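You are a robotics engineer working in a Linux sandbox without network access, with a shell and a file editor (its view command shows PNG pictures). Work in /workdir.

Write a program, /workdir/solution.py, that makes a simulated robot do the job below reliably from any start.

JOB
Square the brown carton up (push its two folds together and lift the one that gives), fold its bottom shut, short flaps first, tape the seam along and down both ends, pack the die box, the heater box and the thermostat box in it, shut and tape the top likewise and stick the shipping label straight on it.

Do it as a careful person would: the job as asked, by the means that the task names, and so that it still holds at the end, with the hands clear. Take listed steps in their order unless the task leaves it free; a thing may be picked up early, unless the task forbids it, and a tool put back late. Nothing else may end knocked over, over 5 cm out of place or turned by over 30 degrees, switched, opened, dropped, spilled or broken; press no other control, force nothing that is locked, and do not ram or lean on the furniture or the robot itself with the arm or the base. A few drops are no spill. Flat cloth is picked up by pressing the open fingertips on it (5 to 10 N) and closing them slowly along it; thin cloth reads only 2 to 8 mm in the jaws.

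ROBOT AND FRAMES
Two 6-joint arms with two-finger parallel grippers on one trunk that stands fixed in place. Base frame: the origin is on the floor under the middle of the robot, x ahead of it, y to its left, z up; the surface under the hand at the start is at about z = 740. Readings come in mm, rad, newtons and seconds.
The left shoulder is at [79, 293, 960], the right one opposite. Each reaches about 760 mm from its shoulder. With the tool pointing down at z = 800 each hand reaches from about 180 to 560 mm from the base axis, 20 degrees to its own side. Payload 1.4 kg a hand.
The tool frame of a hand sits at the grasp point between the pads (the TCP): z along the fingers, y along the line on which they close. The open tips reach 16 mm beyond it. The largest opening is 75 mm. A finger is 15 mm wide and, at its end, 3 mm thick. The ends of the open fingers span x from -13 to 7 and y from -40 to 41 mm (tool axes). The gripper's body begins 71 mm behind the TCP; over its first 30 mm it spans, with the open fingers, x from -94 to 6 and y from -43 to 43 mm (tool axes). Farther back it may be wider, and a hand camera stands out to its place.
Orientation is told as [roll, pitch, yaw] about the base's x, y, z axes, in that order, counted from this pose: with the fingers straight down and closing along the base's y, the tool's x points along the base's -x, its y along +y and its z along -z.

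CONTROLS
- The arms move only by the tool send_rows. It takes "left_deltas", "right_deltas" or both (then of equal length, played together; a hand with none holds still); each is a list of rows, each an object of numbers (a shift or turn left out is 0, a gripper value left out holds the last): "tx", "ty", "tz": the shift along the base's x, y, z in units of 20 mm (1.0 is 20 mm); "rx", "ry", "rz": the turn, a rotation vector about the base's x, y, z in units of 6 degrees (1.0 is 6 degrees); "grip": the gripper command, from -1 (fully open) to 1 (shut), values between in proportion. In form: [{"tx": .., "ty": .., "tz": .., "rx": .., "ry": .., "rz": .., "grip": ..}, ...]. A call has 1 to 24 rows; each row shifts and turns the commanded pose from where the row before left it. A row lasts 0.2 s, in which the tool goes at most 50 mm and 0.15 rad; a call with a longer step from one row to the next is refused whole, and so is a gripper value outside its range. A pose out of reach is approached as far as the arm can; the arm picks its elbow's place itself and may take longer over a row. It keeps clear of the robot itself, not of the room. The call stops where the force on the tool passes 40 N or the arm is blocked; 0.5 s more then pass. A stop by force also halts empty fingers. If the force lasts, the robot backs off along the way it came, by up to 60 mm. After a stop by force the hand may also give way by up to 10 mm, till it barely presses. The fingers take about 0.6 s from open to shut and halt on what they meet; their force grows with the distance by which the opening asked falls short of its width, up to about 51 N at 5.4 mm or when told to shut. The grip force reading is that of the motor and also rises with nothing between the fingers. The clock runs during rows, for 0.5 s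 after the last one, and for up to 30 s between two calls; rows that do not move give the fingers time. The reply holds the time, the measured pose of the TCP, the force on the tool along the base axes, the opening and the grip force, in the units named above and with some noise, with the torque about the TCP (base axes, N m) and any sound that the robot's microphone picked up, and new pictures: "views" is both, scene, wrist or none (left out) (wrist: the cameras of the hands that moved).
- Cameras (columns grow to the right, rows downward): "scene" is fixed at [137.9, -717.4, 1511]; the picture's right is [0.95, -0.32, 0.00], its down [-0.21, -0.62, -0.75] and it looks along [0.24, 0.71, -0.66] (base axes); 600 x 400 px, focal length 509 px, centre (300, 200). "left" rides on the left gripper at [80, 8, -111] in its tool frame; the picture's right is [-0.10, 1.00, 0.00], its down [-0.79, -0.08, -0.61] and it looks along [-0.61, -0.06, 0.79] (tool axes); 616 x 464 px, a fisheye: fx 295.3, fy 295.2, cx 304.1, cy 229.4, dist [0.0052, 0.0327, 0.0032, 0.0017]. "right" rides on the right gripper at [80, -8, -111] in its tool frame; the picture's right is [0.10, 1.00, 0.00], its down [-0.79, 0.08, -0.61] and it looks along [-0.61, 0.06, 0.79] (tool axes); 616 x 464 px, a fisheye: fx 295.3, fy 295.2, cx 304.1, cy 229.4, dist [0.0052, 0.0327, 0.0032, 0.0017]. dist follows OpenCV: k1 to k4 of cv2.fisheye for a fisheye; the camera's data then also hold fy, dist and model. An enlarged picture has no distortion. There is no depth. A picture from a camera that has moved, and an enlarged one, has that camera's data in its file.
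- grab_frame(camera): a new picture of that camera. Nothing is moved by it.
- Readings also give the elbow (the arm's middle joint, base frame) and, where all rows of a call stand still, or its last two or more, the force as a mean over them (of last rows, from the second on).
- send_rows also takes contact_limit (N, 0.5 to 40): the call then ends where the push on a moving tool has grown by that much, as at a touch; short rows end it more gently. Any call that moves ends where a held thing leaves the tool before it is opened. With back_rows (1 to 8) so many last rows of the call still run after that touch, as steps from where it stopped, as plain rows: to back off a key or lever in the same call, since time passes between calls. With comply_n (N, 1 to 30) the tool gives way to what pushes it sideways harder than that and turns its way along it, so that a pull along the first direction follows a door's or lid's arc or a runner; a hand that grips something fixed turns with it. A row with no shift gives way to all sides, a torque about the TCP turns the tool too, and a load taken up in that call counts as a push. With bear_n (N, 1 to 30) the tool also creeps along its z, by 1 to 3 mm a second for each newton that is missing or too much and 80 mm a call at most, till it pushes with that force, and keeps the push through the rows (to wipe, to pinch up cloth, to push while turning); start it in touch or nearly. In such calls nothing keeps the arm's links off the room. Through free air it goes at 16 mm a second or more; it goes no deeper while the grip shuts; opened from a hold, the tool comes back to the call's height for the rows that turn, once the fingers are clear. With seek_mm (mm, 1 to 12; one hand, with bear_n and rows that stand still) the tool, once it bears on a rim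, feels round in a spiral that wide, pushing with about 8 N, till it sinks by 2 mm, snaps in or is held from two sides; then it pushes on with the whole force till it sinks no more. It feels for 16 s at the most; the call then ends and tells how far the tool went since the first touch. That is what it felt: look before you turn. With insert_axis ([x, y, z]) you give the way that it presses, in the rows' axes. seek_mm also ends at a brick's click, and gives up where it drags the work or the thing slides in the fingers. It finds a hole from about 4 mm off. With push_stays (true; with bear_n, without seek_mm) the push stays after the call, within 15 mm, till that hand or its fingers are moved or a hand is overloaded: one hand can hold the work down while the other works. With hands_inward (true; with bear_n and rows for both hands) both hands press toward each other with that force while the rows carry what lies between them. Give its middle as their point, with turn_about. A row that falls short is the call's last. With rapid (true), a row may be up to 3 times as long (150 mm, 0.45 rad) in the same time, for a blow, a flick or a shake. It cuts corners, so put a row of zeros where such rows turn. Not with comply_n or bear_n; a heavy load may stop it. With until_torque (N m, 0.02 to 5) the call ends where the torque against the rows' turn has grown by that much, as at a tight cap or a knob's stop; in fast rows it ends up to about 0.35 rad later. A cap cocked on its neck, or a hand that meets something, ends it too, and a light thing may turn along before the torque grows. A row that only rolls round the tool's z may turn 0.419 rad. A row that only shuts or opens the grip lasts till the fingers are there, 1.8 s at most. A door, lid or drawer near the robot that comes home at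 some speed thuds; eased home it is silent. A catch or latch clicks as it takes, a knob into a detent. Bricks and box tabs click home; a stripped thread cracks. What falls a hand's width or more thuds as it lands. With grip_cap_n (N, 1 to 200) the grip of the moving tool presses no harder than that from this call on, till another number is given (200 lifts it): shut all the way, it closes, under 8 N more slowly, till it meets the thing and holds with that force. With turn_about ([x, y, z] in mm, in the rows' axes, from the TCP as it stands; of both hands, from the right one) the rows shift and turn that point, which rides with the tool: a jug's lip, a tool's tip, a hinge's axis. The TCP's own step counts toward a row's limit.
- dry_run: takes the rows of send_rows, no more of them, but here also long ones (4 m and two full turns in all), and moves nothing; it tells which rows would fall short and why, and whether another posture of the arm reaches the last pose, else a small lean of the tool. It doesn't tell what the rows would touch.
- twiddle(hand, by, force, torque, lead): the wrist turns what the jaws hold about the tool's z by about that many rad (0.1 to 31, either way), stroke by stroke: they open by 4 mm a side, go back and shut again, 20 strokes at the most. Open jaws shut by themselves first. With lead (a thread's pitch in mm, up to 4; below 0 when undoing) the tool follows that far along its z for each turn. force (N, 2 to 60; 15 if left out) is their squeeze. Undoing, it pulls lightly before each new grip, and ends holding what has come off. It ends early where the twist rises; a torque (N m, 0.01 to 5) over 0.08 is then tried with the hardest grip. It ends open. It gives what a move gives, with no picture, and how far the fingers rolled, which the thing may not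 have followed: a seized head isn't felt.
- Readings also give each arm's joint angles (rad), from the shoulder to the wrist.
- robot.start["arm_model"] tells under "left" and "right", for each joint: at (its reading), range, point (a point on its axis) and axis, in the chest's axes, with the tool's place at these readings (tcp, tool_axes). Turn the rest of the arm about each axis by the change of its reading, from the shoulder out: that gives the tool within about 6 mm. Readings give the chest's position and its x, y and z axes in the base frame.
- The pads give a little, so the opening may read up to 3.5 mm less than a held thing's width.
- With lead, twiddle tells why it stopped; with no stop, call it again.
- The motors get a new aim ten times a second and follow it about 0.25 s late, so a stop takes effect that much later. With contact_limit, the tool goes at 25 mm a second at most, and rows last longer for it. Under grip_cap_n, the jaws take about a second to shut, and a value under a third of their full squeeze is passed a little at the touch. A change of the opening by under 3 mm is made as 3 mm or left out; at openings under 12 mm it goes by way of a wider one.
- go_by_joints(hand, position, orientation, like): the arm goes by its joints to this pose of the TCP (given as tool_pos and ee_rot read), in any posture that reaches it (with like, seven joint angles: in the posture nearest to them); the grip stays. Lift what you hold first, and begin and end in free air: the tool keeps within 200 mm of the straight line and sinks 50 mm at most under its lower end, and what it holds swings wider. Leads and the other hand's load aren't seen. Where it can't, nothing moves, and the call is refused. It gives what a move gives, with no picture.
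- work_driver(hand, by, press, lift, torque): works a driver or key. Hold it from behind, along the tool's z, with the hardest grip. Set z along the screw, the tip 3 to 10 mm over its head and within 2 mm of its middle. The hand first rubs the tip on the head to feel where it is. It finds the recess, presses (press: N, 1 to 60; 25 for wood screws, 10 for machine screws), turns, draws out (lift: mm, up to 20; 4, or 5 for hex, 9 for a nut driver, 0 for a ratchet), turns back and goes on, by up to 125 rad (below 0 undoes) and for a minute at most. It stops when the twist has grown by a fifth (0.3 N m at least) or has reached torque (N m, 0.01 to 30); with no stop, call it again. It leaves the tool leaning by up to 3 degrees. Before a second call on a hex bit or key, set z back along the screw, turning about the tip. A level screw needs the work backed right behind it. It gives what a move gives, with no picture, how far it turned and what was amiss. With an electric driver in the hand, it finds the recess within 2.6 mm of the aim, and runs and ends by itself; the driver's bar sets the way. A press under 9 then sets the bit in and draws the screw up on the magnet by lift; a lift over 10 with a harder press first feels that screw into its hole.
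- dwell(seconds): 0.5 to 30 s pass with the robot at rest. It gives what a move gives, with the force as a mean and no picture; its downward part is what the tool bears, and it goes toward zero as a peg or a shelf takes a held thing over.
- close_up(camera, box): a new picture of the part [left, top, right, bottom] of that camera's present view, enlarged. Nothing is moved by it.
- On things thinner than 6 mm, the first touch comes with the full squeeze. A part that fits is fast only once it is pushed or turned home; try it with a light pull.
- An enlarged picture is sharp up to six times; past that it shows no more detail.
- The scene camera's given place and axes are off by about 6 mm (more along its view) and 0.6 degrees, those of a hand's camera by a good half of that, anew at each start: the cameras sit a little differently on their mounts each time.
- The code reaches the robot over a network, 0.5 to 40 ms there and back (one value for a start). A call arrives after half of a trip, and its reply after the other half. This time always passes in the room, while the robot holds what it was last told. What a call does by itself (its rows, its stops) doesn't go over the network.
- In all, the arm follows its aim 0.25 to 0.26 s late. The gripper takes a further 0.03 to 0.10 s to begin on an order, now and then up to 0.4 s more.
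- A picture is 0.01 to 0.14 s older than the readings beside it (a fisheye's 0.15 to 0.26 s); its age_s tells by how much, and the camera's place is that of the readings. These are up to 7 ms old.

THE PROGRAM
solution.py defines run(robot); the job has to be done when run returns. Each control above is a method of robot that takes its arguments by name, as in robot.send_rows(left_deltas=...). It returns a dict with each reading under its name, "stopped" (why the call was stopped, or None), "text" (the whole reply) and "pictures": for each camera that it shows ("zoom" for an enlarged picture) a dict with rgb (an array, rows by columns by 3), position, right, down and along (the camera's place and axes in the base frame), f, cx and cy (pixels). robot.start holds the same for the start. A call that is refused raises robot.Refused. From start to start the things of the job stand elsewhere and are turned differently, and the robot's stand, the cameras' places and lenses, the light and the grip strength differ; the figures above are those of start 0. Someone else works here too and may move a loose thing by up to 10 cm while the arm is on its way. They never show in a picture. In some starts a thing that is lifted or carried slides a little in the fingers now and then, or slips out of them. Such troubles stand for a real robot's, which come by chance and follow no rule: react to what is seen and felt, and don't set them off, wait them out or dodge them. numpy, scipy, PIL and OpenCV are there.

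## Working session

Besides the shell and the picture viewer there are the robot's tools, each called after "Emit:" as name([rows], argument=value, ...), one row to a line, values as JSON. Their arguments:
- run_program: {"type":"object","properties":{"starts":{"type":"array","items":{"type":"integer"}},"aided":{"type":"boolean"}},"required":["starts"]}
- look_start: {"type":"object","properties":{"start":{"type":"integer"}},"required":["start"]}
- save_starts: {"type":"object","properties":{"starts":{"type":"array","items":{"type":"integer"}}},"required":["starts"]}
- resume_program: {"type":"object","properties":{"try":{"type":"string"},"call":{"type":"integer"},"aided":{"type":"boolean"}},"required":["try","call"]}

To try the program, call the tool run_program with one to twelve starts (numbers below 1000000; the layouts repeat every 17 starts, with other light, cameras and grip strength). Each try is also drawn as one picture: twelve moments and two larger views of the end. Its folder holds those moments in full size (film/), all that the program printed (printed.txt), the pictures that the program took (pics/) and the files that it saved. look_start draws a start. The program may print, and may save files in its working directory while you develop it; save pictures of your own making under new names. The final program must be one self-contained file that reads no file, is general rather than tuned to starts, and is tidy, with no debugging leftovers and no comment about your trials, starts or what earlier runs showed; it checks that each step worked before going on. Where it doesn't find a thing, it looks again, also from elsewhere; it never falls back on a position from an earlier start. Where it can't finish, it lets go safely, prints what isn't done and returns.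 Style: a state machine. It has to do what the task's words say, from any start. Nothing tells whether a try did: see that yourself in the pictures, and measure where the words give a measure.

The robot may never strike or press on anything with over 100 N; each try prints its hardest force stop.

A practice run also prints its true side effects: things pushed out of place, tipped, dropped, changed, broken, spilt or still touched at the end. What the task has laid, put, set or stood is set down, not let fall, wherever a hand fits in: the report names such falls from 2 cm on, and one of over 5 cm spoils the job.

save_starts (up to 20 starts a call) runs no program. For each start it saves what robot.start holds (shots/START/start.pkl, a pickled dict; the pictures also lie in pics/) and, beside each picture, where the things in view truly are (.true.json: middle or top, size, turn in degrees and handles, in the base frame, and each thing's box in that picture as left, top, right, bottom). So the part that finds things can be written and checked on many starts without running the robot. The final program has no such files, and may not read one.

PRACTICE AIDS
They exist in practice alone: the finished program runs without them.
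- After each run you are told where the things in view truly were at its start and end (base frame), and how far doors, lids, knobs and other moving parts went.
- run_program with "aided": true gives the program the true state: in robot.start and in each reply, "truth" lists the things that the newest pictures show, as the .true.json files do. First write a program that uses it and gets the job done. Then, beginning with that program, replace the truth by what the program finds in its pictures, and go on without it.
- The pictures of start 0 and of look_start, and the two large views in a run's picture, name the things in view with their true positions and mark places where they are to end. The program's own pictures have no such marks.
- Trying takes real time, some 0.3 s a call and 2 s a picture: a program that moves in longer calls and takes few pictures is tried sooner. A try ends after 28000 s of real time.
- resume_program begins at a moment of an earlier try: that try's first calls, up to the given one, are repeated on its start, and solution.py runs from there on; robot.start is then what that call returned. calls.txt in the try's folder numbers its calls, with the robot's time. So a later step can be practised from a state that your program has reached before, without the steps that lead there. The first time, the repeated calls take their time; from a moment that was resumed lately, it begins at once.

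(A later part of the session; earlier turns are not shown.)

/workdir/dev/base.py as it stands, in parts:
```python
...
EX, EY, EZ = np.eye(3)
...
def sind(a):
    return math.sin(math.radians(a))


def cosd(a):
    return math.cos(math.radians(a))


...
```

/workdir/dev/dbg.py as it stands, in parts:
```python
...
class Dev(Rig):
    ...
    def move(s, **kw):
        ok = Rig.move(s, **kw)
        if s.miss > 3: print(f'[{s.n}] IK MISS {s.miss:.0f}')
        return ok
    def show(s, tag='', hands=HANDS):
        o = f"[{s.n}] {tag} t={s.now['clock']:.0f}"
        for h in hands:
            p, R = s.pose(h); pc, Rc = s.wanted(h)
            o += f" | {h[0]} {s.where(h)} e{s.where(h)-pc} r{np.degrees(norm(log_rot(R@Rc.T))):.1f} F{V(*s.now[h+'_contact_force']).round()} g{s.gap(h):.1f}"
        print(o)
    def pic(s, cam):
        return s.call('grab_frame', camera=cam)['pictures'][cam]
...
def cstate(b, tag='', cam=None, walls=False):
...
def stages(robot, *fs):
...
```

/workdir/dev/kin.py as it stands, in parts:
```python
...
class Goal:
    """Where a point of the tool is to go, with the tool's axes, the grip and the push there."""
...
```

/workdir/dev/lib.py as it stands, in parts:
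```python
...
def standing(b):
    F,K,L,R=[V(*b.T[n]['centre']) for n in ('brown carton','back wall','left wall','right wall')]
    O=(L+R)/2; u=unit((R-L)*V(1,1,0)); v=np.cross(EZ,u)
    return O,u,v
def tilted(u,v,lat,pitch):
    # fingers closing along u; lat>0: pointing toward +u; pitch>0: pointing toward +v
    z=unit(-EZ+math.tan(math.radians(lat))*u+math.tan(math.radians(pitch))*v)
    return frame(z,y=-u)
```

```bash
cd /workdir && cat dev/base.py dev/kin.py dev/cam.py dev/dbg.py
```

```text
import math
import numpy as np
import cv2
from scipy.spatial.transform import Rotation

EX, EY, EZ = np.eye(3)
DOWN = np.diag([-1.0, 1.0, -1.0])
HANDS = ('left', 'right')
TABLE = 740.0
TIP = 16.0


def V(*values):
    return np.array(values, float)


def unit(v):
    return np.asarray(v, float)/np.linalg.norm(v)


def norm(v):
    return float(np.linalg.norm(v))


def exp_rot(v):
    return cv2.Rodrigues(np.asarray(v, float))[0]


def log_rot(R):
    v = V(R[2, 1] - R[1, 2], R[0, 2] - R[2, 0], R[1, 0] - R[0, 1])/2
    s, c = norm(v), (R[0, 0] + R[1, 1] + R[2, 2] - 1)/2
    if c < -0.95:
        return Rotation.from_matrix(R).as_rotvec()
    return v if s < 1e-9 else v*(math.atan2(s, c)/s)


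def rot(axis, degrees):
    return exp_rot(unit(axis)*math.radians(degrees))


def rz(degrees):
    return rot(EZ, degrees)


def sind(a):
    return math.sin(math.radians(a))


def cosd(a):
    return math.cos(math.radians(a))


def heading(v):
    return math.degrees(math.atan2(v[1], v[0]))


def wrap(a, period=360.0):
    return (a + period/2) % period - period/2


def frame(z, y=None, x=None):
    """Tool axes from the fingers' direction and a wish for the y or the x axis."""
    z = unit(z)
    x = unit(np.cross(y, z)) if y is not None else unit(np.asarray(x, float) - z*np.dot(x, z))
    return np.column_stack([x, np.cross(z, x), z])


class Trouble(Exception):
    """A step did not work."""
class Arm:
    """Kinematics of one arm, and what it takes to make its soft joints arrive."""
    JOINTS = [0, 1, 3, 4, 5, 6]
    STIFFNESS = V(80, 80, 80, 10, 10, 10)
    FRICTION = V(6, 24, 20, 24, 14, 14)*1e-3

    def __init__(self, model, chest):
        self.at = V(*model['at'])[self.JOINTS]
        self.range = np.array(model['range'])[self.JOINTS]
        self.points = np.array(model['point'])[self.JOINTS] + chest
        self.axes = np.array([unit(model['axis'][j]) for j in self.JOINTS])
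        self.tcp = V(*model['tcp']) + chest
        u, _, vt = np.linalg.svd(np.array(model['tool_axes']).T)
        self.tool = u @ vt
        self.base = self.points[0]
        self.lag = {1: self.FRICTION.copy(), -1: -self.FRICTION}
        self.side = np.zeros(6)
        self.q = self.at.copy()
        self.sent = self.fk(self.q)[:2]
        self.effort = np.zeros(6)
        self.load = None

    def fk(self, q):
        R, t = np.eye(3), np.zeros(3)
        points, axes = np.empty((6, 3)), np.empty((6, 3))
        for i in range(6):
            points[i], axes[i] = R @ self.points[i] + t, R @ self.axes[i]
            R = R @ exp_rot(self.axes[i]*(q[i] - self.at[i]))
            t = points[i] - R @ self.points[i]
        return R @ self.tcp + t, R @ self.tool, points, axes

    @staticmethod
    def levers(point, points, axes):
        d = point - points
        return axes[:, [1, 2, 0]]*d[:, [2, 0, 1]] - axes[:, [2, 0, 1]]*d[:, [1, 2, 0]]

    def ik(self, p, R, q=None, margin=0.04, steps=30):
        """Joint angles nearest to q for this pose, and how far (mm) they miss it."""
        q = np.array(self.at if q is None else q)
        low, high = self.range[:, 0] + margin, self.range[:, 1] - margin
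        for _ in range(steps):
            at, axes_now, points, axes = self.fk(q)
            e = np.concatenate([(p - at)/150, log_rot(R @ axes_now.T)])
            if norm(e) < 5e-4:
                break
            J = np.vstack([self.levers(at, points, axes).T/150, axes.T])
            dq = J.T @ np.linalg.solve(J @ J.T + 2e-3*np.eye(6), e)
            held = ((q <= low) & (dq < 0)) | ((q >= high) & (dq > 0))
            if held.any():
                J[:, held] = 0
                dq = J.T @ np.linalg.solve(J @ J.T + 2e-2*np.eye(6), e)
            q = np.clip(q + dq*min(1.0, 0.4/(np.abs(dq).max() + 1e-9)), low, high)
        return q, 150*norm(e)

    def bend(self, q, force, point):
        """How far the joints must be wound up to exert this force at a point (tool axes)."""
        p, R, points, axes = self.fk(q)
        torque = self.levers(p + R @ point, points, axes) @ force/1000
        if self.load is not None:
            weight, centre = self.load
            torque = torque + self.levers(p + R @ centre, points, axes)[:, 2]*weight/1000
        return torque/self.STIFFNESS

    def aim(self, q, effort):
        """The pose to command so that the joints come to q."""
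        self.side = np.clip(self.side + (q - self.q)/0.004, -1, 1)
        self.q, self.effort = q, effort
        share = (self.side + 1)/2
        lag = share*self.lag[1] + (1 - share)*self.lag[-1]
        return self.fk(np.clip(q + lag + effort, self.range[:, 0] + 0.004, self.range[:, 1] - 0.004))[:2]


class Goal:
    """Where a point of the tool is to go, with the tool's axes, the grip and the push there."""

    def __init__(self, at=None, R=None, grip=None, push=None, point=(0, 0, TIP), q=None):
        self.at, self.R, self.grip, self.q = at, R, grip, q
        self.push = np.zeros(3) if push is None else np.asarray(push, float)
        self.point = np.asarray(point, float)


class Rig:
    """Both arms: turns goals into rows and keeps the readings."""

    def __init__(self, robot):
        self.robot = robot
        self.now = robot.start
        chest = V(*robot.start['chest position'])
        self.arm = {h: Arm(robot.start['arm_model'][h], chest) for h in HANDS}
        for h in HANDS:
            self.take_over(h)

    def call(self, name, **arguments):
        reply = getattr(self.robot, name)(**arguments)
        if 'left_tool_pos' in reply:
            self.now = reply
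        return reply

    def pose(self, h):
        return V(*self.now[h + '_tool_pos']), Rotation.from_euler('xyz', self.now[h + '_ee_rot']).as_matrix() @ DOWN

    def where(self, h, point=(0, 0, TIP)):
        p, R = self.pose(h)
        return p + R @ V(*point)

    def wanted(self, h, point=(0, 0, TIP)):
        p, R = self.arm[h].fk(self.arm[h].q)[:2]
        return p + R @ V(*point), R

    def joints(self, h):
        return self.arm[h].ik(*self.pose(h), V(*self.now[h + '_joint angles'])[Arm.JOINTS], margin=-0.2, steps=3)[0]

    def gap(self, h):
        return self.now[h + '_finger_gap']

    def take_over(self, h):
        """Goes on from the measured pose, as the robot does after a stop."""
        arm = self.arm[h]
        arm.q, arm.sent, arm.side, arm.effort = self.joints(h), self.pose(h), np.zeros(6), np.zeros(6)

    def leg(self, h, goal, speed, turn):
        """Number of rows to a goal, and the joints as a function of the share of the way."""
        arm = self.arm[h]
        q0 = arm.q
        p0, R0 = self.wanted(h, goal.point)
        if goal.q is not None:
            p, R = arm.fk(goal.q)[:2]
            far = max(norm(p + R @ goal.point - p0)/speed, math.degrees(np.abs(goal.q - q0).max())/turn)
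            return far/0.2, lambda s: q0 + s*(goal.q - q0)
        shift = np.zeros(3) if goal.at is None else goal.at - p0
        swing = np.zeros(3) if goal.R is None else log_rot(goal.R @ R0.T)

        def joints(s):
            R = exp_rot(s*swing) @ R0
            q, miss = arm.ik(p0 + s*shift - R @ goal.point, R, arm.q)
            self.miss = max(self.miss, miss)
            return q
        return max(norm(shift)/speed, math.degrees(norm(swing))/turn)/0.2, joints

    def move(self, speed=200, turn=40, hold=0, settle=0, **ways):
        """Moves the named hands through their goals, in step; False if the robot stopped."""
        ways = {h: w if isinstance(w, list) else [w] for h, w in ways.items() if w}
        rows = {h: [] for h in ways}
        self.miss = 0.0
        for k in range(max(map(len, ways.values()))):
            goals = {h: w[min(k, len(w) - 1)] for h, w in ways.items()}
            legs = {h: self.leg(h, g, speed, turn) for h, g in goals.items()}
            count = max(1, math.ceil(max(leg[0] for leg in legs.values()) - 0.05))
            effort = {h: self.arm[h].effort for h in ways}
            for i in range(1, count + 1):
                aims = {}
                for h, g in goals.items():
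                    arm, s = self.arm[h], i/count
                    q = legs[h][1](s)
                    aims[h] = arm.aim(q, (1 - s)*effort[h] + s*arm.bend(q, g.push, g.point))
                self.add_rows(rows, aims, {h: g.grip for h, g in goals.items()})
        for h in rows:
            rows[h] += [{'tx': 0.0}]*hold
        if not self.send(rows):
            return False
        if settle:
            self.settle(list(ways), settle)
        return True

    def add_rows(self, rows, aims, grips):
        steps = {h: np.concatenate([(p - self.arm[h].sent[0])/20, np.degrees(log_rot(R @ self.arm[h].sent[1].T))/6])
                 for h, (p, R) in aims.items()}
        parts = math.ceil(max(max(norm(s[:3])/2.48, norm(s[3:])/1.42, 1e-6) for s in steps.values()))
        for h, step in steps.items():
            row = dict(zip(('tx', 'ty', 'tz', 'rx', 'ry', 'rz'), map(float, step/parts)))
            if grips.get(h) is not None:
                row['grip'] = float(grips[h])
            rows[h] += [row]*parts
            self.arm[h].sent = aims[h]

    def send(self, rows):
        for i in range(0, len(next(iter(rows.values()))), 24):
            reply = self.call('send_rows', **{h + '_deltas': r[i:i + 24] for h, r in rows.items()})
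            if reply['stopped']:
                for h in rows:
                    self.take_over(h)
                return False
        return True

    def settle(self, hands, within=1.5):
        """In free air: learns the joints' lag from what is left over, and makes up for it."""
        for _ in range(3):
            aims = {}
            for h in hands:
                arm = self.arm[h]
                q, there = arm.q, self.joints(h)
                error = q - there
                for side in (1, -1):
                    arm.lag[side] = arm.lag[side] + np.where(arm.side*side > 0.95, np.clip(error, -0.02, 0.02), 0)*0.8
                    arm.lag[side] = np.clip(arm.lag[side], side*arm.FRICTION - 0.03, side*arm.FRICTION + 0.03)
                if norm(self.where(h) - self.wanted(h)[0]) > within:
                    arm.side = np.where(np.abs(error) > 0.002, np.sign(error), arm.side*0.5)
                    aims[h] = arm.aim(q, arm.effort)
            if not aims:
                return
            rows = {h: [] for h in aims}
            self.add_rows(rows, aims, {})
            self.send(rows)
            hands = list(aims)
def project(pic, P):
    """Pixels of base-frame points."""
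    d = np.asarray(P, float) - pic['position']
    x, y, z = d @ pic['right'], d @ pic['down'], d @ pic['along']
    if pic.get('model') == 'fisheye':
        r = np.hypot(x, y) + 1e-9
        t = np.arctan2(r, z); k = pic['dist']
        s = t*(1 + k[0]*t**2 + k[1]*t**4 + k[2]*t**6 + k[3]*t**8)/r
        return np.stack([pic['cx'] + pic['f']*x*s, pic['cy'] + pic['fy']*y*s], -1)
    z = np.maximum(z, 1e-3)
    return np.stack([pic['cx'] + pic['f']*x/z, pic['cy'] + pic['f']*y/z], -1)

def rays(pic, uv):
    uv = np.asarray(uv, float)
    x = (uv[..., 0]-pic['cx'])/pic['f']; y = (uv[..., 1]-pic['cy'])/pic.get('fy', pic['f'])
    z = np.ones_like(x)
    if pic.get('model') == 'fisheye':
        r = np.hypot(x, y) + 1e-9; t = r.copy(); k = pic['dist']
        for _ in range(8):
            t = t - (t*(1 + k[0]*t**2 + k[1]*t**4 + k[2]*t**6 + k[3]*t**8) - r)/(1 + 3*k[0]*t**2 + 5*k[1]*t**4 + 7*k[2]*t**6 + 9*k[3]*t**8)
        x, y, z = x*np.sin(t)/r, y*np.sin(t)/r, np.cos(t)
    d = x[..., None]*pic['right'] + y[..., None]*pic['down'] + z[..., None]*pic['along']
    return d/np.linalg.norm(d, axis=-1, keepdims=True)

def on_plane(pic, uv, z):
    d = rays(pic, uv)
    return pic['position'] + d*((z - pic['position'][2])/d[..., 2])[..., None]

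def rectify(pic, origin, ax, ay, nx, ny, step, img=None):
    """Picture of the plane origin + i*step*ax + j*step*ay."""
    i, j = np.meshgrid(np.arange(nx), np.arange(ny))
    P = origin + step*(i[..., None]*ax + j[..., None]*ay)
    uv = (project(pic, P) - 0.5).astype(np.float32)
    return cv2.remap(pic['rgb'] if img is None else img, uv[..., 0], uv[..., 1], cv2.INTER_LINEAR)
np.set_printoptions(precision=1, suppress=True, linewidth=200)
class Dev(Rig):
    def __init__(s, robot):
        s.T = {}; s.newest = []; s.n = 0
        s.note(robot.start); Rig.__init__(s, robot)
    def note(s, r):
        if r.get('truth'):
            s.newest = r['truth']
            for t in r['truth']: s.T[t['name'].replace('brown carton ', '')] = t
    def call(s, name, **kw):
        s.n += 1
        r = Rig.call(s, name, **kw); s.note(r)
        if r.get('stopped'): print(f'[{s.n}] STOPPED', r['stopped'])
        extra = [l for l in r['text'].split('\n') if not l.startswith(('left_','right_','clock','chest','left joints','right joints','stopped','truth','stops so far'))]
        if extra and name=='send_rows': print(f'[{s.n}] TEXT', extra)
        return r
    def move(s, **kw):
        ok = Rig.move(s, **kw)
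        if s.miss > 3: print(f'[{s.n}] IK MISS {s.miss:.0f}')
        return ok
    def show(s, tag='', hands=HANDS):
        o = f"[{s.n}] {tag} t={s.now['clock']:.0f}"
        for h in hands:
            p, R = s.pose(h); pc, Rc = s.wanted(h)
            o += f" | {h[0]} {s.where(h)} e{s.where(h)-pc} r{np.degrees(norm(log_rot(R@Rc.T))):.1f} F{V(*s.now[h+'_contact_force']).round()} g{s.gap(h):.1f}"
        print(o)
    def pic(s, cam):
        return s.call('grab_frame', camera=cam)['pictures'][cam]
    def zoom(s, cam, box):
        w, h = (600, 400) if cam == 'scene' else (616, 464)
        return s.call('close_up', camera=cam, box=[int(v) for v in np.clip(box, 0, [w, h, w, h])])['pictures']['zoom']
def cstate(b, tag='', cam=None, walls=False):
    if cam: b.pic(cam)
    T = b.T; o = []
    names = {t['name'].replace('brown carton ', '') for t in b.newest}
    if 'brown carton' in names: t = T['brown carton']; o.append(f"C{t['centre']} yaw{t['yaw']} tilt{t['tilt']}")
    if 'inside' in names and 'brown carton' not in names: t = T['inside']; o.append(f"in{t['top']} yaw{t['yaw']}")
    for n in sorted(names):
        t = T[n]
        if 'now' in t and (not walls or 'wall' in n): o.append(''.join(w[0] if w!='back' else 'k' for w in n.split()[:2])+f"={t['now']:.0f}")
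    print(f'[{b.n}]', tag, ' '.join(o))
import pickle, base64
RESUME = None
def checkpoint(b, name, S):
    d = dict(n=b.n, T=b.T, newest=b.newest, now={k: v for k, v in b.now.items() if k not in ('pictures',)}, arms={h: b.arm[h].__dict__ for h in HANDS}, S=S, name=name)
    pickle.dump(d, open(f'ck_{name}.pkl', 'wb'))
    print(f'== CK {name} call {b.n}')
def stages(robot, *fs):
    S = {}; skip = None
    if RESUME:
        d = pickle.loads(base64.b64decode(RESUME))
        b = Dev.__new__(Dev); b.robot = robot; b.n = d['n']; b.T = d['T']; b.newest = d['newest']; b.now = d['now']; b.arm = {}
        for h in HANDS:
            a = Arm.__new__(Arm); a.__dict__.update(d['arms'][h]); b.arm[h] = a
        S = d['S']; skip = d['name']
        names = [f.__name__ for f in fs]
        if skip in names: fs = fs[names.index(skip)+1:]
    else:
        b = Dev(robot)
    for f in fs:
        f(b, S); checkpoint(b, f.__name__, S)
def cfull(b, tag='', cam='scene'):
    if cam: b.pic(cam)
    o=[]
    for t in b.newest:
        n=t['name'].replace('brown carton ','')
        if 'carton' in t['name'] and n!='inside':
            o.append((''.join(w[0] if w!='back' else 'k' for w in n.split()[:2]))+str([int(x) for x in t['centre']]).replace(' ','')+(f"={t['now']:.0f}" if 'now' in t else f"y{t['yaw']:.0f}t{t['tilt']}"))
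    print(f'[{b.n}]',tag,' '.join(sorted(o)))
```

```bash
cd /workdir && cat dev/lib.py dev/e12_stood.py dev/e14.py mk.sh
```

```text
def carton(b):
    c = b.T['brown carton']; C = V(*c['centre']); C[2]=740
    return C, rz(c['yaw'])@EX, rz(c['yaw'])@EY, c['yaw']
def drag(b, C1, yaw1):
    C,u,v,yaw=carton(b)
    def pts(s,out,z,F=0):
        c=C+s*(C1-C); y=yaw+s*(yaw1-yaw); uu=rz(y)@EX; R=rz(y+90)@DOWN; vv=rz(y)@EY
        return Goal(c-(104+out[0])*uu+z[0]*EZ,rot(vv,-10)@R,1,push=F*uu), Goal(c+(244+out[1])*uu+z[1]*EZ,rot(vv,10)@R,1,push=-F*uu)
    def go(ps,**kw): b.move(left=[p[0] for p in ps],right=[p[1] for p in ps],**kw)
    go([pts(0,(10,10),(80,80)),pts(0,(10,10),(25,25))],settle=2)
    go([pts(0,(10,10),(-4,-4))],speed=60); b.show('down')
    z=V(*[b.where(h)[2]-740 for h in HANDS])
    go([pts(0,(10,10),z),pts(0,(-10,-10),z)],speed=30); b.show('touch')
    o=((C-104*u-b.where('left'))@u,(b.where('right')-C-244*u)@u); print(o)
    go([pts(0,o,z,3),pts(0,o,z,6)],speed=40); b.show('squeezed')
    go([pts(0,o,z+18,6)]+[pts(s,o,z+18,6) for s in (0.33,0.67,1)],speed=60); b.show('carried'); cstate(b,cam='scene',walls=True)
    go([pts(1,o,z+4,6),pts(1,o,z+4),pts(1,(10,10),z+6),pts(1,(12,12),(40,40))],speed=60); cstate(b,f'want {C1} {yaw1}',cam='scene',walls=True)
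def square(b, top=100, h=8, F=16):
    C,u,v,yaw=carton(b)
    R0 = rz(yaw+90)@DOWN
    RL = rot(v,-28)@R0; RR = rot(v,25)@R0
    L = C - 100*u; Rr = C + 240*u
    b.move(left=Goal(L-12*u+25*EZ,RL,1), right=Goal(Rr+18*u+25*EZ,RR,1),settle=2)
    b.move(left=Goal(L-12*u-4*EZ), right=Goal(Rr+18*u-4*EZ),speed=60); b.show('down')
    zr=b.where('right')[2]+0.32*b.now['right_contact_force'][2]
    dn=-7*EZ; Rr[2]=zr+h
    b.move(left=Goal(push=dn), right=Goal(Rr+12*u),speed=40); b.settle(['right'],0.7); b.show('near')
    L=b.where('left'); Rr=L+346*u; Rr[2]=zr+h
    b.move(right=Goal(Rr-18*u),speed=25); b.show('touch')
    P0=b.where('right'); print('span',(P0-b.where('left'))@u)
    if (P0-b.where('left'))@u<336: raise Trouble('over')
    b.move(left=[Goal(push=(F-4)*u*k/4+dn) for k in (1,2,3,4)], right=[Goal(P0,push=-F*u*k/4) for k in (1.5,2,3,4)],speed=50); b.show('push')
    H = P0-140*(cosd(2)*u+sind(2)*EZ)
    for a,F in ((8,16),(15,16),(25,12),(40,4),(55,2),(70,2),(85,2),(top,2)):
        P = H+140*(cosd(a)*u+sind(a)*EZ); d=unit(P-L)
        b.move(left=Goal(R=rot(v,-max(28,a-60))@R0,push=max(0,F-4)*d+dn), right=Goal(P,rot(v,25+min(a,40)*0.3)@R0,push=-F*d),speed=60)
        if a in (8,15,25,55,85,top): b.show(f'a{a} chord {norm(b.where("right")-b.where("left")):.1f}'); cstate(b,cam='scene',walls=True)
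        if a==25 and b.T['left wall']['now']<10: raise Trouble('flat')
    return C,u,v,H,L
def chuck(a,x0,be=-30):
    return frame(cosd(be)*a-sind(be)*x0,x=cosd(be)*x0+sind(be)*a)
HEEL=(-7,0,16)
TCP=(0,0,0)
def standing(b):
    F,K,L,R=[V(*b.T[n]['centre']) for n in ('brown carton','back wall','left wall','right wall')]
    O=(L+R)/2; u=unit((R-L)*V(1,1,0)); v=np.cross(EZ,u)
    return O,u,v
def tilted(u,v,lat,pitch):
    # fingers closing along u; lat>0: pointing toward +u; pitch>0: pointing toward +v
    z=unit(-EZ+math.tan(math.radians(lat))*u+math.tan(math.radians(pitch))*v)
    return frame(z,y=-u)
def over(b,S): pass
TCP=(0,0,0)
def stood(b,S):
    C,u,v,yaw=carton(b)
    du=(V(*b.T['back wall']['centre'])-C)@u
    xend=385; v0=-51; v1=(xend-C[0])+72; P1=v1-146; g=50
    def goal(ff,vh,zh,r=45,grip=None):
        f=-cosd(ff)*v+sind(ff)*EZ; z=-cosd(g)*f+sind(g)*u
        return Goal(C+(du-10)*u+vh*v+zh*EZ+r*f,frame(z,x=-(cosd(g)*u+sind(g)*f)),grip,point=TCP)
    b.move(right=Goal(V(380,-380,950),DOWN))
    b.move(left=[goal(25,v0,133,120,-1),goal(25,v0,133,45)],settle=3); b.show('around'); cfull(b); b.pic('left')
    b.move(left=[goal(25,v0,143,45,1)],hold=4); b.show('pinched'); cfull(b)
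    for ff,vh,zh in ((45,v0-10,200),(70,P1,240),(80,P1+77,212),(88,v1,172)):
        b.move(left=goal(ff,vh,zh),speed=60,turn=25); b.show(f'ff{ff}',['left']); cfull(b)
    b.move(left=[goal(88,v1,172,45,0)],hold=3); b.move(left=[goal(88,v1,172,120)]); cfull(b)
def run(robot): stages(robot,over,stood)
def stood(b,S): pass
def shorts(b,S):
    O,u,v=standing(b); print(O,u)
    H=O+47*EZ
    def g(s,a,r=52):
        return Goal(H-s*101*u+r*(sind(a)*s*u+cosd(a)*EZ)+5*(-cosd(a)*s*u+sind(a)*EZ),tilted(u,v,s*22,15),1)
    def both(*ks,**kw): b.move(left=[g(1,*k) for k in ks],right=[g(-1,*k) for k in ks],**kw)
    both((-15,120),(-20,55),settle=3); b.show('ready'); cstate(b,cam='scene')
    for a in (20,45,70,90,105,120):
        both((a,),speed=60); b.show(f'a{a}'); cstate(b,cam='scene')
    both((90,),(60,),(30,90),speed=80); cstate(b,'free',cam='scene')
    b.call('dwell',seconds=5); cstate(b,'later',cam='scene')
def run(robot): stages(robot,stood,shorts)
#!/bin/bash
# usage: [CK=runs/NNN/ck_x.pkl] ./mk.sh a b c
cd /workdir
: > solution.py
for f in "$@"; do cat dev/$f.py >> solution.py; done
if [ -n "$CK" ]; then f=$(ls $CK); echo "RESUME = '$(base64 -w0 $f)'" >> solution.py; python3 -c "import pickle,sys;d=pickle.load(open('$f','rb'));print('$f','call',d['n'])"; fi
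python3 -m py_compile solution.py
```

```bash
cd /workdir && ls runs/036*/ runs/036*/pics | head -40; cat runs/036*/printed.txt; cat tools/crop.py tools/aik.py tools/env.py
```

```text
runs/036_start7/:
calls.txt
ck_shorts.pkl
film
film.png
pics
printed.txt
solution.py

runs/036_start7/pics:
093_scene.json
093_scene.png
099_scene.json
099_scene.png
101_scene.json
101_scene.png
103_scene.json
103_scene.png
105_scene.json
105_scene.png
107_scene.json
107_scene.png
109_scene.json
109_scene.png
111_scene.json
111_scene.png
113_scene.json
113_scene.png
116_scene.json
116_scene.png
[ 371.5 -138.5  861. ] [ 0.1 -1.   0. ]
[79] ready t=90 | l [352.4 -14.8 956.6] e[-1.3  0.5 -1.4] r0.5 F[-2.  3. -1.] g0.0 | r [ 391.1 -261.7  958.7] e[1.8 0.1 0.8] r0.5 F[ 0.  0. -2.] g0.0
[80]  C[301.0, -129.0, 861.0] yaw-82.0 tilt90 kb=-4 kw=107 fb=0 ft=0 lb=0 lt=0 lw=73 rb=-0 rt=0 rw=73
[81] a20 t=91 | l [353.4 -38.5 954.8] e[-5.5 13.  -3.8] r2.7 F[-3.  5. -1.] g0.0 | r [ 386.7 -233.2  959.6] e[ 2.6 -7.7  1. ] r1.9 F[ 2. -4.  1.] g0.0
[82]  C[301.0, -128.0, 861.0] yaw-82.0 tilt90 kb=-4 kw=106 fb=0 ft=0 lb=6 lt=0 lw=74 rb=8 rt=0 rw=74
[83] a45 t=92 | l [361.  -52.1 947.3] e[-0.8 19.3 -1. ] r3.8 F[-3.  7.  1.] g0.0 | r [ 386.4 -219.4  951.6] e[  5.2 -13.8   3.2] r3.3 F[ 2. -4.  4.] g0.0
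[84]  C[300.0, -141.0, 861.0] yaw-81.0 tilt90 kb=-4 kt=2 kw=101 fb=-0 lb=14 lt=0 lw=79 rb=30 rt=0 rw=79
[85] a70 t=93 | l [365.4 -51.2 932.2] e[ 1.6 34.   1.7] r6.1 F[-3. 10.  3.] g0.0 | r [ 387.2 -205.1  938.7] e[  8.  -13.3   8.3] r3.6 F[ 1. -5.  6.] g0.0
[86]  C[300.0, -142.0, 861.0] yaw-81.0 tilt90 kb=-11 kt=2 kw=101 fb=-0 lb=16 lt=0 lw=79 rb=53 rt=0 rw=79
[87] a90 t=94 | l [367.2 -70.2 909.4] e[ 2.7 19.8 -3.6] r4.4 F[-0.  3.  4.] g0.0 | r [ 384.8 -197.8  914.1] e[  6.3 -10.8   1.1] r3.2 F[ 0. -3.  3.] g0.0
[88]  C[307.0, -183.0, 861.0] yaw-79.0 tilt90 kb=-7 kw=93 fb=-0 ft=0 lb=4 lt=0 lw=87 rb=82 rt=0 rw=87
[89] a105 t=95 | l [370.2 -92.6 905.9] e[ 5.8 -3.   6.5] r1.5 F[ 1. -0.  1.] g0.0 | r [ 378.  -191.8  896.5] e[-0.6 -4.3 -2.8] r1.7 F[-1.  0.  1.] g0.0
[90]  C[310.0, -203.0, 861.0] yaw-79.0 tilt90 kb=-7 kt=1 kw=96 fb=-0 ft=0 lb=4 lt=0 lw=84 rb=41 rw=84
[91] a120 t=96 | l [366.5 -82.8 882.9] e[ 2.6  2.8 -3.4] r1.4 F[ 1. -2.  1.] g0.0 | r [ 378.9 -190.8  886.8] e[-0.2  0.6  0.4] r0.4 F[-1.  1.  2.] g0.0
[92]  C[310.0, -203.0, 861.0] yaw-79.0 tilt90 kb=-7 kt=1 kw=96 fb=-0 ft=0 lb=4 lt=0 lw=84 rb=47 rw=84
[94] free C[310.0, -203.0, 861.0] yaw-79.0 tilt90 kb=-7 kt=1 kw=96 fb=-0 ft=0 lb=4 lt=0 lw=84 rb=41 rw=84
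[96] later C[310.0, -203.0, 861.0] yaw-79.0 tilt90 kb=-7 kt=1 kw=96 fb=-0 ft=0 lb=4 lt=0 lw=84 rb=41 rw=84
== CK shorts call 96
#!/usr/bin/env python3
import sys,glob
from PIL import Image, ImageDraw
# usage: crop.py run cols width l,t,r,b idx...   (idx: python indices into the run's non-start pictures, or a:b)
run=glob.glob(f'/workdir/runs/{sys.argv[1]}*')[0]; cols=int(sys.argv[2]); w=int(sys.argv[3]); box=None if sys.argv[4]=='-' else [int(v) for v in sys.argv[4].split(',')]
fs=[f for f in sorted(glob.glob(run+'/pics/*.png')) if '/000_' not in f]; sel=[]
for a in sys.argv[5:]:
    if ':' in a: sel+=fs[slice(*[int(x) if x else None for x in a.split(':')])]
    else: sel.append(fs[int(a)])
ims=[Image.open(f).convert('RGB') for f in sel]
ims=[i.crop(box) if box and 'scene' in f else i for i,f in zip(ims,sel)]
ims=[i.resize((w,int(i.height*w/i.width)),Image.LANCZOS) for i in ims]
h=max(i.height for i in ims); rows=(len(ims)+cols-1)//cols
W=Image.new('RGB',(cols*w,rows*h))
for k,(i,f) in enumerate(zip(ims,sel)):
    d=ImageDraw.Draw(i); d.rectangle([0,0,70,12],fill=(0,0,0)); d.text((2,0),f.split('/')[-1][:-4],fill=(255,255,0)); W.paste(i,((k%cols)*w,(k//cols)*h))
W.save('/tmp/m.png')
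exec(open('/workdir/tools/env.py').read())
np.set_printoptions(precision=1,suppress=True,linewidth=220)
LO=np.array([-2.583,-1.536,0.035,-1.536,0.035,-2.059]); HI=np.array([3.019,2.059,3.054,1.536,3.107,2.059])
def aik(h,p,R):
    """p TCP; returns q, margin(deg; negative if infeasible), W, elbow, w4"""
    s=1 if h=='left' else -1
    x,z=R[:,0],R[:,2]
    W=p-166.35*z-44*x
    base=V(60,300*s,960)
    az=math.atan2(W[1]-base[1],W[0]-base[0]); r=V(math.cos(az),math.sin(az),0); l=V(-r[1],r[0],0)
    q5=math.acos(np.clip(-s*(z@l),-1,1)); P=math.atan2(z@r,z[2])
    if P<-1.0: P+=2*math.pi
    d=math.sin(P)*r+math.cos(P)*EZ; k=math.cos(P)*r-math.sin(P)*EZ
    w4=W-74*d; a=(w4-base)@r-20; b=w4[2]-base[2]
    L1,L2,off=264.0,math.hypot(60,245),math.atan2(60,245)
    c=(a*a+b*b-L1*L1-L2*L2)/(2*L1*L2)
    e=math.acos(np.clip(c,-1,1))
    q2=math.atan2(a,b)-math.atan2(L2*math.sin(e),L1+L2*math.cos(e)); q3=e+off
    q6=-s*math.atan2(np.cross(k,x)@z,k@x)
    q=V(-s*az,q2,q3,P-q2-q3,q5,q6)
    m=np.degrees(np.minimum(q-LO,HI-q)); 
    m[2]=min(m[2],math.degrees(e)-15) if c<1 else -(math.hypot(a,b)-L1-L2)-15
    el=base+20*r+L1*(math.sin(q2)*r+math.cos(q2)*EZ)
    return q,m,W,el,w4
def hand_spheres(gap=75):
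    """(centre in tool axes, radius)"""
    S=[]
    for s in (1,-1):
        for z,x0,x1,t in ((13,-4,3,3),(0,-10,2,5),(-15,-20,0,8),(-30,-32,-2,10),(-48,-60,-5,13)):
            for x in (x0,x1): S.append((x,s*(gap/2+t),z,t))
    for x in (-80,-44,-8):
        for y in (-29,29): S.append((x,y,-82,15))
    S+= [(-44,0,-110,30),(-44,0,-140,32),(-44,0,-166,45),(88,0,-125,18),(50,0,-120,10),(20,0,-115,10)]
    S=np.array(S,float); return S[:,:3],S[:,3]
def lowest(h,p,R,gap=75):
    C,r=hand_spheres(gap); q,m,W,el,w4=aik(h,p,R)
    return min(((p+C@R.T)[:,2]-r).min(), w4[2]-45)
def gunR(n,t,phi):
    u=cosd(phi)*n+sind(phi)*t; v=sind(phi)*n-cosd(phi)*t
    return np.column_stack([u,v,np.cross(u,v)])
def gunpose(roller,t,phi,gam,rev=False,gp=V(-62,-19,-4)):
    G=gunR(-EZ,t,phi); Rg=rot(EY,-gam)@(rz(180)@DOWN if rev else DOWN)
    return roller+G@(gp-V(141,-50,0)),G@Rg
import pickle, sys
sys.path.insert(0,'/workdir')
exec(open('/workdir/dev/base.py').read()); exec(open('/workdir/dev/kin.py').read())
st=pickle.load(open('/workdir/shots/0/start.pkl','rb'))
ARM={h:Arm(st['arm_model'][h],V(*st['chest position'])) for h in ('left','right')}
exec(open('/workdir/dev/cam.py').read())
import json
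from PIL import Image, ImageDraw
def load(f):
    f=f.replace('.png','').replace('.json','')
    d=json.load(open(f+'.json'))
    for k in ('position','right','down','along','dist'):
        if k in d: d[k]=np.array(d[k],float)
    d['rgb']=np.array(Image.open(f+'.png').convert('RGB'))
    return d
def truth(s):
    th={}
    for c in ['scene','left','right']:
        for t in json.load(open(f'/workdir/shots/{s}/pics/000_{c}.true.json'))['things']:
            th[t['name'].replace('brown carton ','')]=t
    return th
def grid(im,x0,y0,step,sy=1,every=20):
    im=Image.fromarray(im); d=ImageDraw.Draw(im,'RGBA')
    for x in range(int(np.ceil(x0/every))*every,int(x0+im.width*step),every):
        d.line([((x-x0)/step,0),((x-x0)/step,im.height)],fill=(0,255,255,70)); d.text(((x-x0)/step+1,0),str(x),fill=(255,255,0))
    for k in range(-50,50):
        y=k*every; r=(y-y0)*sy/step
        if 0<=r<im.height: d.line([(0,r),(im.width,r)],fill=(0,255,255,70)); d.text((0,r),str(y),fill=(255,255,0))
    return np.array(im)
```

```bash
cd /workdir && python3 tools/crop.py 036 3 520 160,60,460,300 0:9
```

```text
(no output)
```

View /tmp/m.png

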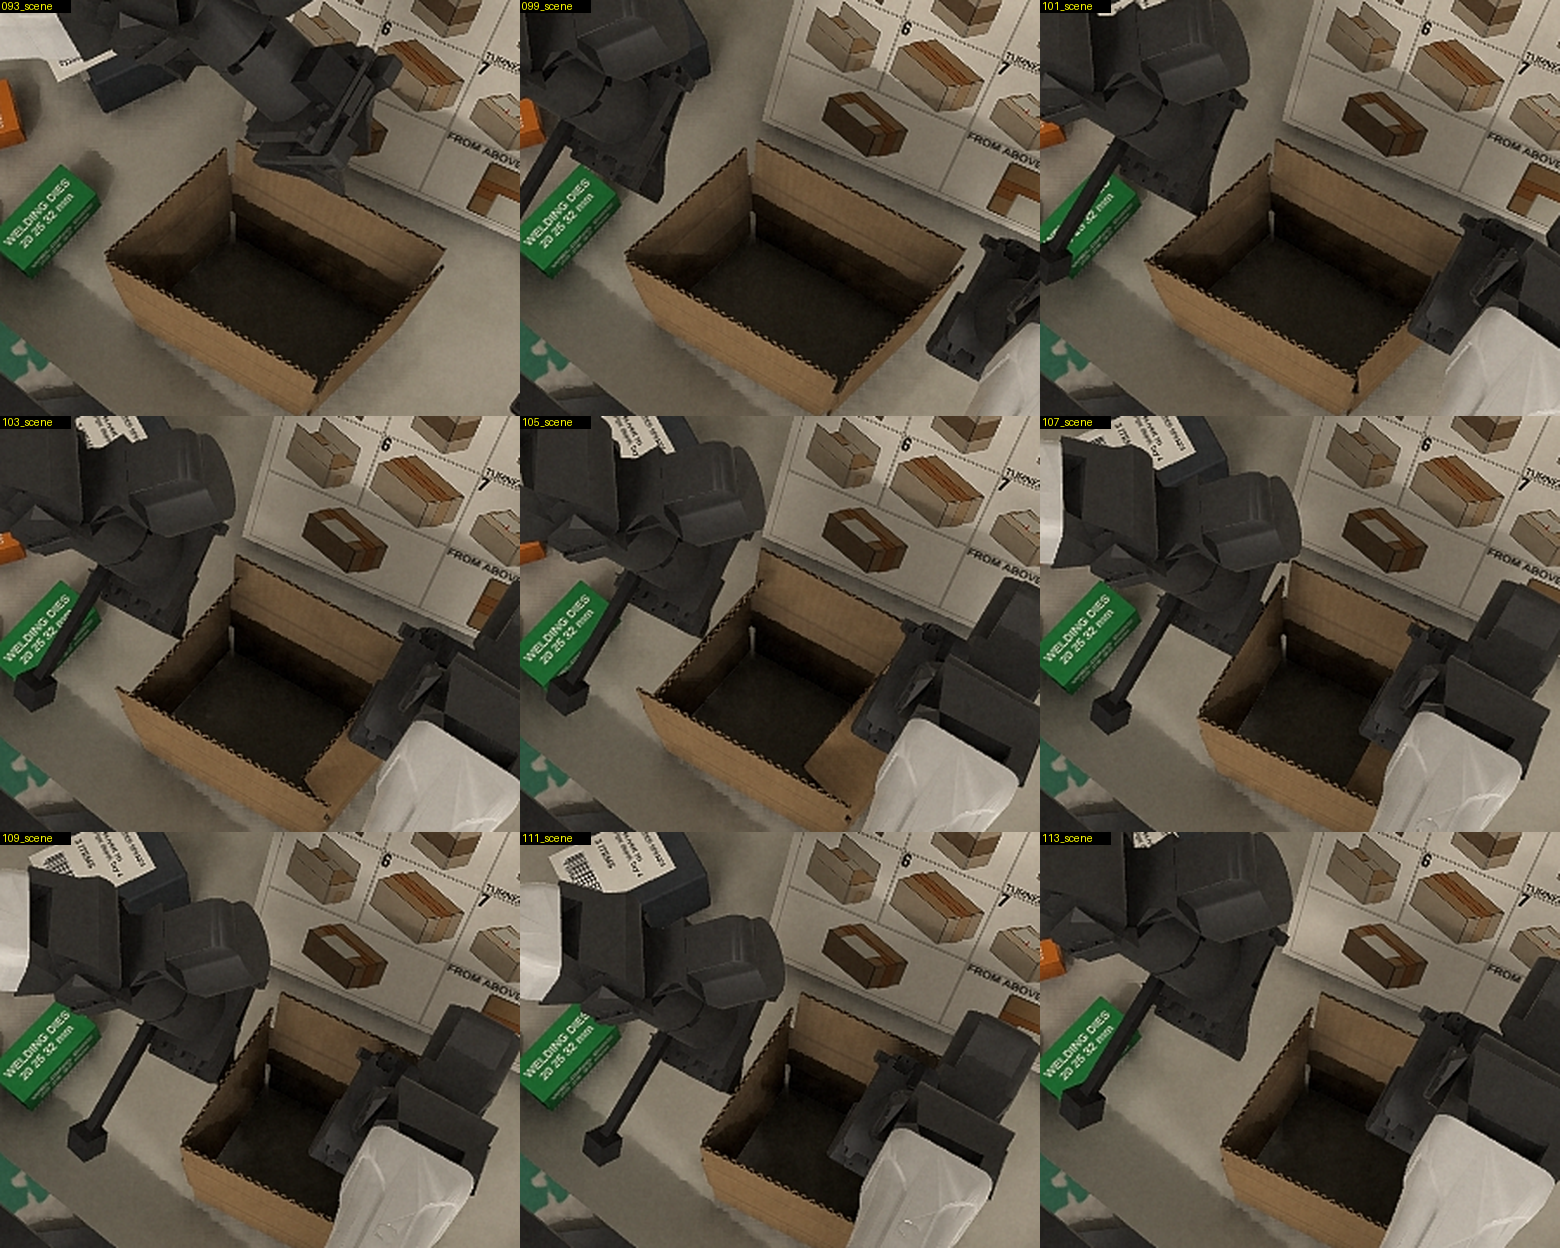

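```bash
cd /workdir
cat > dev/e15.py <<'E'
def stood(b,S): pass
def shorts(b,S):
    for me,other,s in (('left','right',1),('right','left',-1)):
        b.pic('scene')
        O,u,v=standing(b); print(O,u)
        H=O+47*EZ-s*101*u; n=s*u
        def g(d,z,a=None,F=0):
            return Goal(H+d*n+z*EZ,tilted(u,v,s*22,15),1,push=None if a is None else F*(cosd(a)*n-sind(a)*EZ))
        def back(d,z,F=0): return Goal(O+47*EZ+(104+d)*n+z*EZ,tilted(u,v,-s*25,15),1,push=-F*n)
        b.move(**{me:[g(-25,110),g(-22,60)],other:[back(25,110),back(25,-14),back(4,-14)]},settle=3); b.show('ready'); cstate(b,cam='scene')
        for d,z,a,F in ((-2,60,0,2),(20,57,20,4),(41,44,45,4),(52,22,70,4),(53,2,90,4),(51,-15,90,4),(50,-30,90,4),(48,-45,90,4)):
            b.move(**{me:g(d,z,a,F),other:back(4,-14,F*cosd(a)*0.7)},speed=60); b.show(f'd{d} z{z}'); cstate(b,cam='scene')
        b.move(**{me:[g(48,20),g(30,110)],other:[back(25,-14),back(25,110)]},speed=120); cstate(b,'free',cam='scene')
def run(robot): stages(robot,stood,shorts)
E
CK=runs/035*/ck_stood.pkl ./mk.sh base kin cam dbg lib e15
```

```text
runs/035_start7/ck_stood.pkl call 75
```

Emit:
resume_program(try="035_start7", call=75, aided=true)

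```text
start 7: the program ran to its end; ended at 115 s after 47 calls; force stops 0; side effects: none; picture: runs/037_start7/film.png
truly, at the start (base frame, mm): brown carton middle [395.0, -84.0, 742.0], turned -103.0 degrees; die box middle [309.0, 111.0, 760.0], turned -2.0 degrees; brown carton inside top [351.0, -74.0, 813.0], turned -103.0 degrees; heater box middle [246.0, 216.0, 758.0], turned -96.0 degrees; thermostat box middle [367.0, 236.0, 759.0], turned -125.0 degrees; shipping label middle [493.0, 194.0, 815.0], turned -114.0 degrees; label feeder middle [517.0, 184.0, 777.0], turned -114.0 degrees; brown carton left bottom flap middle [321.0, -36.0, 748.0], turned to 0.0 degrees (shut 90.0, open 0.0); brown carton front bottom flap middle [310.0, -65.0, 742.0], turned to 0.0 degrees (shut 90.0, open 0.0); brown carton left wall middle [401.0, -55.0, 748.0], turned to 2.0 degrees (shut 90.0, open 0.0); brown carton back bottom flap middle [280.0, -201.0, 751.0], turned to 0.0 degrees (shut 90.0, open 0.0); brown carton back wall middle [364.0, -220.0, 751.0], turned to 178.0 degrees (shut 90.0, open 0.0); brown carton left top flap middle [482.0, -73.0, 748.0], turned to 0.0 degrees (shut 90.0, open 0.0); brown carton front top flap middle [479.0, -103.0, 742.0], turned to 0.0 degrees (shut 90.0, open 0.0); brown carton back top flap middle [448.0, -239.0, 751.0], turned to 0.0 degrees (shut 90.0, open 0.0); leaflet middle [675.0, -159.0, 873.0], turned -77.0 degrees
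truly, at the end (base frame, mm): brown carton middle [301.0, -124.0, 861.0], turned -90.0 degrees; die box middle [309.0, 111.0, 760.0], turned -2.0 degrees; brown carton inside top [373.0, -124.0, 906.0], turned -90.0 degrees; heater box middle [246.0, 216.0, 758.0], turned -96.0 degrees; thermostat box middle [367.0, 236.0, 759.0], turned -125.0 degrees; shipping label middle [493.0, 194.0, 815.0], turned -114.0 degrees; brown carton right bottom flap middle [373.0, -196.0, 920.0], turned to 71.0 degrees (shut 90.0, open 0.0); brown carton front bottom flap middle [300.0, -124.0, 948.0], turned to -0.5 degrees (shut 90.0, open 0.0); brown carton back bottom flap middle [449.0, -132.0, 948.0], turned to -7.2 degrees (shut 90.0, open 0.0); brown carton left bottom flap middle [372.0, -57.0, 926.0], turned to 59.8 degrees (shut 90.0, open 0.0); brown carton right wall middle [372.0, -230.0, 861.0], turned to 87.2 degrees (shut 90.0, open 0.0); brown carton left wall middle [374.0, -26.0, 861.0], turned to 87.2 degrees (shut 90.0, open 0.0); brown carton back wall middle [444.0, -132.0, 861.0], turned to 92.8 degrees (shut 90.0, open 0.0); brown carton right top flap middle [372.0, -230.0, 779.0], turned to 0.0 degrees (shut 90.0, open 0.0); brown carton left top flap middle [374.0, -26.0, 779.0], turned to 0.0 degrees (shut 90.0, open 0.0); brown carton front top flap middle [302.0, -124.0, 775.0], turned to 1.3 degrees (shut 90.0, open 0.0)
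truly, parts that move: brown carton left bottom flap turns from 90 (shut) to 0 (open) degrees: 0 at the start, 0 to 118 on the way, 59.8 at the end; brown carton front bottom flap turns from 90 (shut) to 0 (open) degrees: 0 at the start, -5.1 to 0.5 on the way, -0.5 at the end; brown carton left wall turns from 90 (shut) to 0 (open) degrees: 2 at the start, 2 to 87.2 on the way, 87.2 at the end; brown carton back bottom flap turns from 90 (shut) to 0 (open) degrees: 0 at the start, -8.2 to 0 on the way, -7.2 at the end; brown carton back wall turns from 90 (shut) to 0 (open) degrees: 178 at the start, 92.8 to 178 on the way, 92.8 at the end; brown carton left top flap turns from 90 (shut) to 0 (open) degrees: 0 at the start, 0 to 0 on the way, 0 at the end; brown carton front top flap turns from 90 (shut) to 0 (open) degrees: 0 at the start, 0 to 3.3 on the way, 1.3 at the end; brown carton back top flap turns from 90 (shut) to 0 (open) degrees: 0 at the start, 0 to 2.9 on the way, 1 at the end
362.5 -101.5  861. ] [ 0.1 -1.   0. ]
[103] ready t=105 | l [353.1   5.3 894.9] e[-1.5 -0.9  0.9] r0.8 F[-1.  0.  1.] g0.0 | r [ 373.  -224.   969.2] e[1.4 0.2 1.2] r0.7 F[ 2. -1.  1.] g0.0
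[104]  C[290.0, -104.0, 861.0] yaw-86.0 tilt90 kb=-7 kt=1 kw=93 fb=-1 ft=1 lb=60 lt=0 lw=87 rb=1 rw=87
[105] d-2 z60 t=106 | l [350.9   2.  892.5] e[-3.6 -4.2 -1.5] r1.5 F[-1.  2.  2.] g0.0 | r [ 368.3 -200.5  967.9] e[-1.8  3.7 -0.1] r0.9 F[ 4. -2.  1.] g0.0
[106]  C[290.0, -103.0, 862.0] yaw-86.0 tilt90 kb=-7 kt=1 kw=93 fb=-1 ft=1 lb=60 lt=0 lw=87 rb=3 rw=87
[107] d20 z57 t=107 | l [350.9   2.  892.5] e[-3.6 -4.2 -1.5] r1.8 F[-1.  4.  2.] g0.0 | r [ 368.7 -181.8  965.9] e[0.3 0.5 0.9] r0.7 F[ 3. -4.  2.] g0.0
[108]  C[291.0, -102.0, 862.0] yaw-85.0 tilt90 kb=-7 kt=1 kw=93 fb=-1 ft=1 lb=60 lt=0 lw=87 rb=19 rw=87
[109] d41 z44 t=108 | l [350.9   2.1 892.4] e[-3.6 -4.1 -1.6] r1.7 F[0. 2. 1.] g0.0 | r [ 367.1 -160.8  951. ] e[ 0.2  0.6 -1. ] r0.3 F[ 2. -3.  4.] g0.0
[110]  C[290.0, -102.0, 861.0] yaw-86.0 tilt90 kb=-7 kw=93 fb=-1 ft=1 lb=60 lt=0 lw=87 rb=45 rt=0 rw=87
[111] d52 z22 t=109 | l [350.9   2.3 892.2] e[-3.6 -3.9 -1.8] r1.7 F[-1.  2.  1.] g0.0 | r [ 367.  -147.5  927.7] e[ 0.9  2.9 -2.3] r0.6 F[ 1. -1.  4.] g0.0
[112]  C[290.0, -102.0, 861.0] yaw-86.0 tilt90 kb=-7 kw=93 fb=-1 ft=1 lb=60 lt=0 lw=87 rb=71 rt=0 rw=87
[113] d53 z2 t=110 | l [350.9   2.7 891.1] e[-3.7 -3.6 -2.9] r1.7 F[-1.  1. -0.] g0.0 | r [ 366.4 -146.7  906.9] e[ 0.4  2.6 -3.1] r0.5 F[1. 1. 4.] g0.0
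[114]  C[291.0, -103.0, 862.0] yaw-86.0 tilt90 kb=-7 kw=93 fb=-1 ft=2 lb=60 lt=0 lw=87 rb=94 rt=0 rw=87
[115] d51 z-15 t=111 | l [351.    2.7 891. ] e[-3.6 -3.6 -3. ] r1.7 F[-1.  1. -1.] g0.0 | r [ 366.6 -150.9  889.3] e[ 0.4  0.5 -3.7] r0.6 F[0. 1. 5.] g0.0
[116]  C[291.0, -102.0, 861.0] yaw-86.0 tilt90 kb=-7 kw=93 fb=-1 ft=2 lb=60 lt=0 lw=87 rb=112 rt=0 rw=87
[117] d50 z-30 t=112 | l [351.    2.7 891. ] e[-3.6 -3.6 -3. ] r1.7 F[-1.  0.  1.] g0.0 | r [ 363.6 -152.1  872.8] e[-2.7  0.2 -5.2] r1.0 F[0. 1. 4.] g0.0
[118]  C[291.0, -102.0, 861.0] yaw-86.0 tilt90 kb=-7 kw=93 fb=-1 ft=2 lb=60 lt=0 lw=87 rb=128 rt=0 rw=87
[119] d48 z-45 t=113 | l [351.    2.7 891. ] e[-3.6 -3.6 -3. ] r1.7 F[-1.  2.  1.] g0.0 | r [ 361.4 -153.6  856.9] e[-5.1  0.8 -6.1] r1.5 F[-1.  2.  4.] g0.0
[120]  C[291.0, -102.0, 861.0] yaw-86.0 tilt90 kb=-7 kw=93 fb=-1 ft=2 lb=60 lt=0 lw=87 rb=139 rt=0 rw=87
[122] free C[301.0, -124.0, 861.0] yaw-90.0 tilt90 kb=-7 kw=93 fb=-0 ft=1 lb=60 lt=0 lw=87 rb=71 rt=0 rw=87
== CK shorts call 122
```

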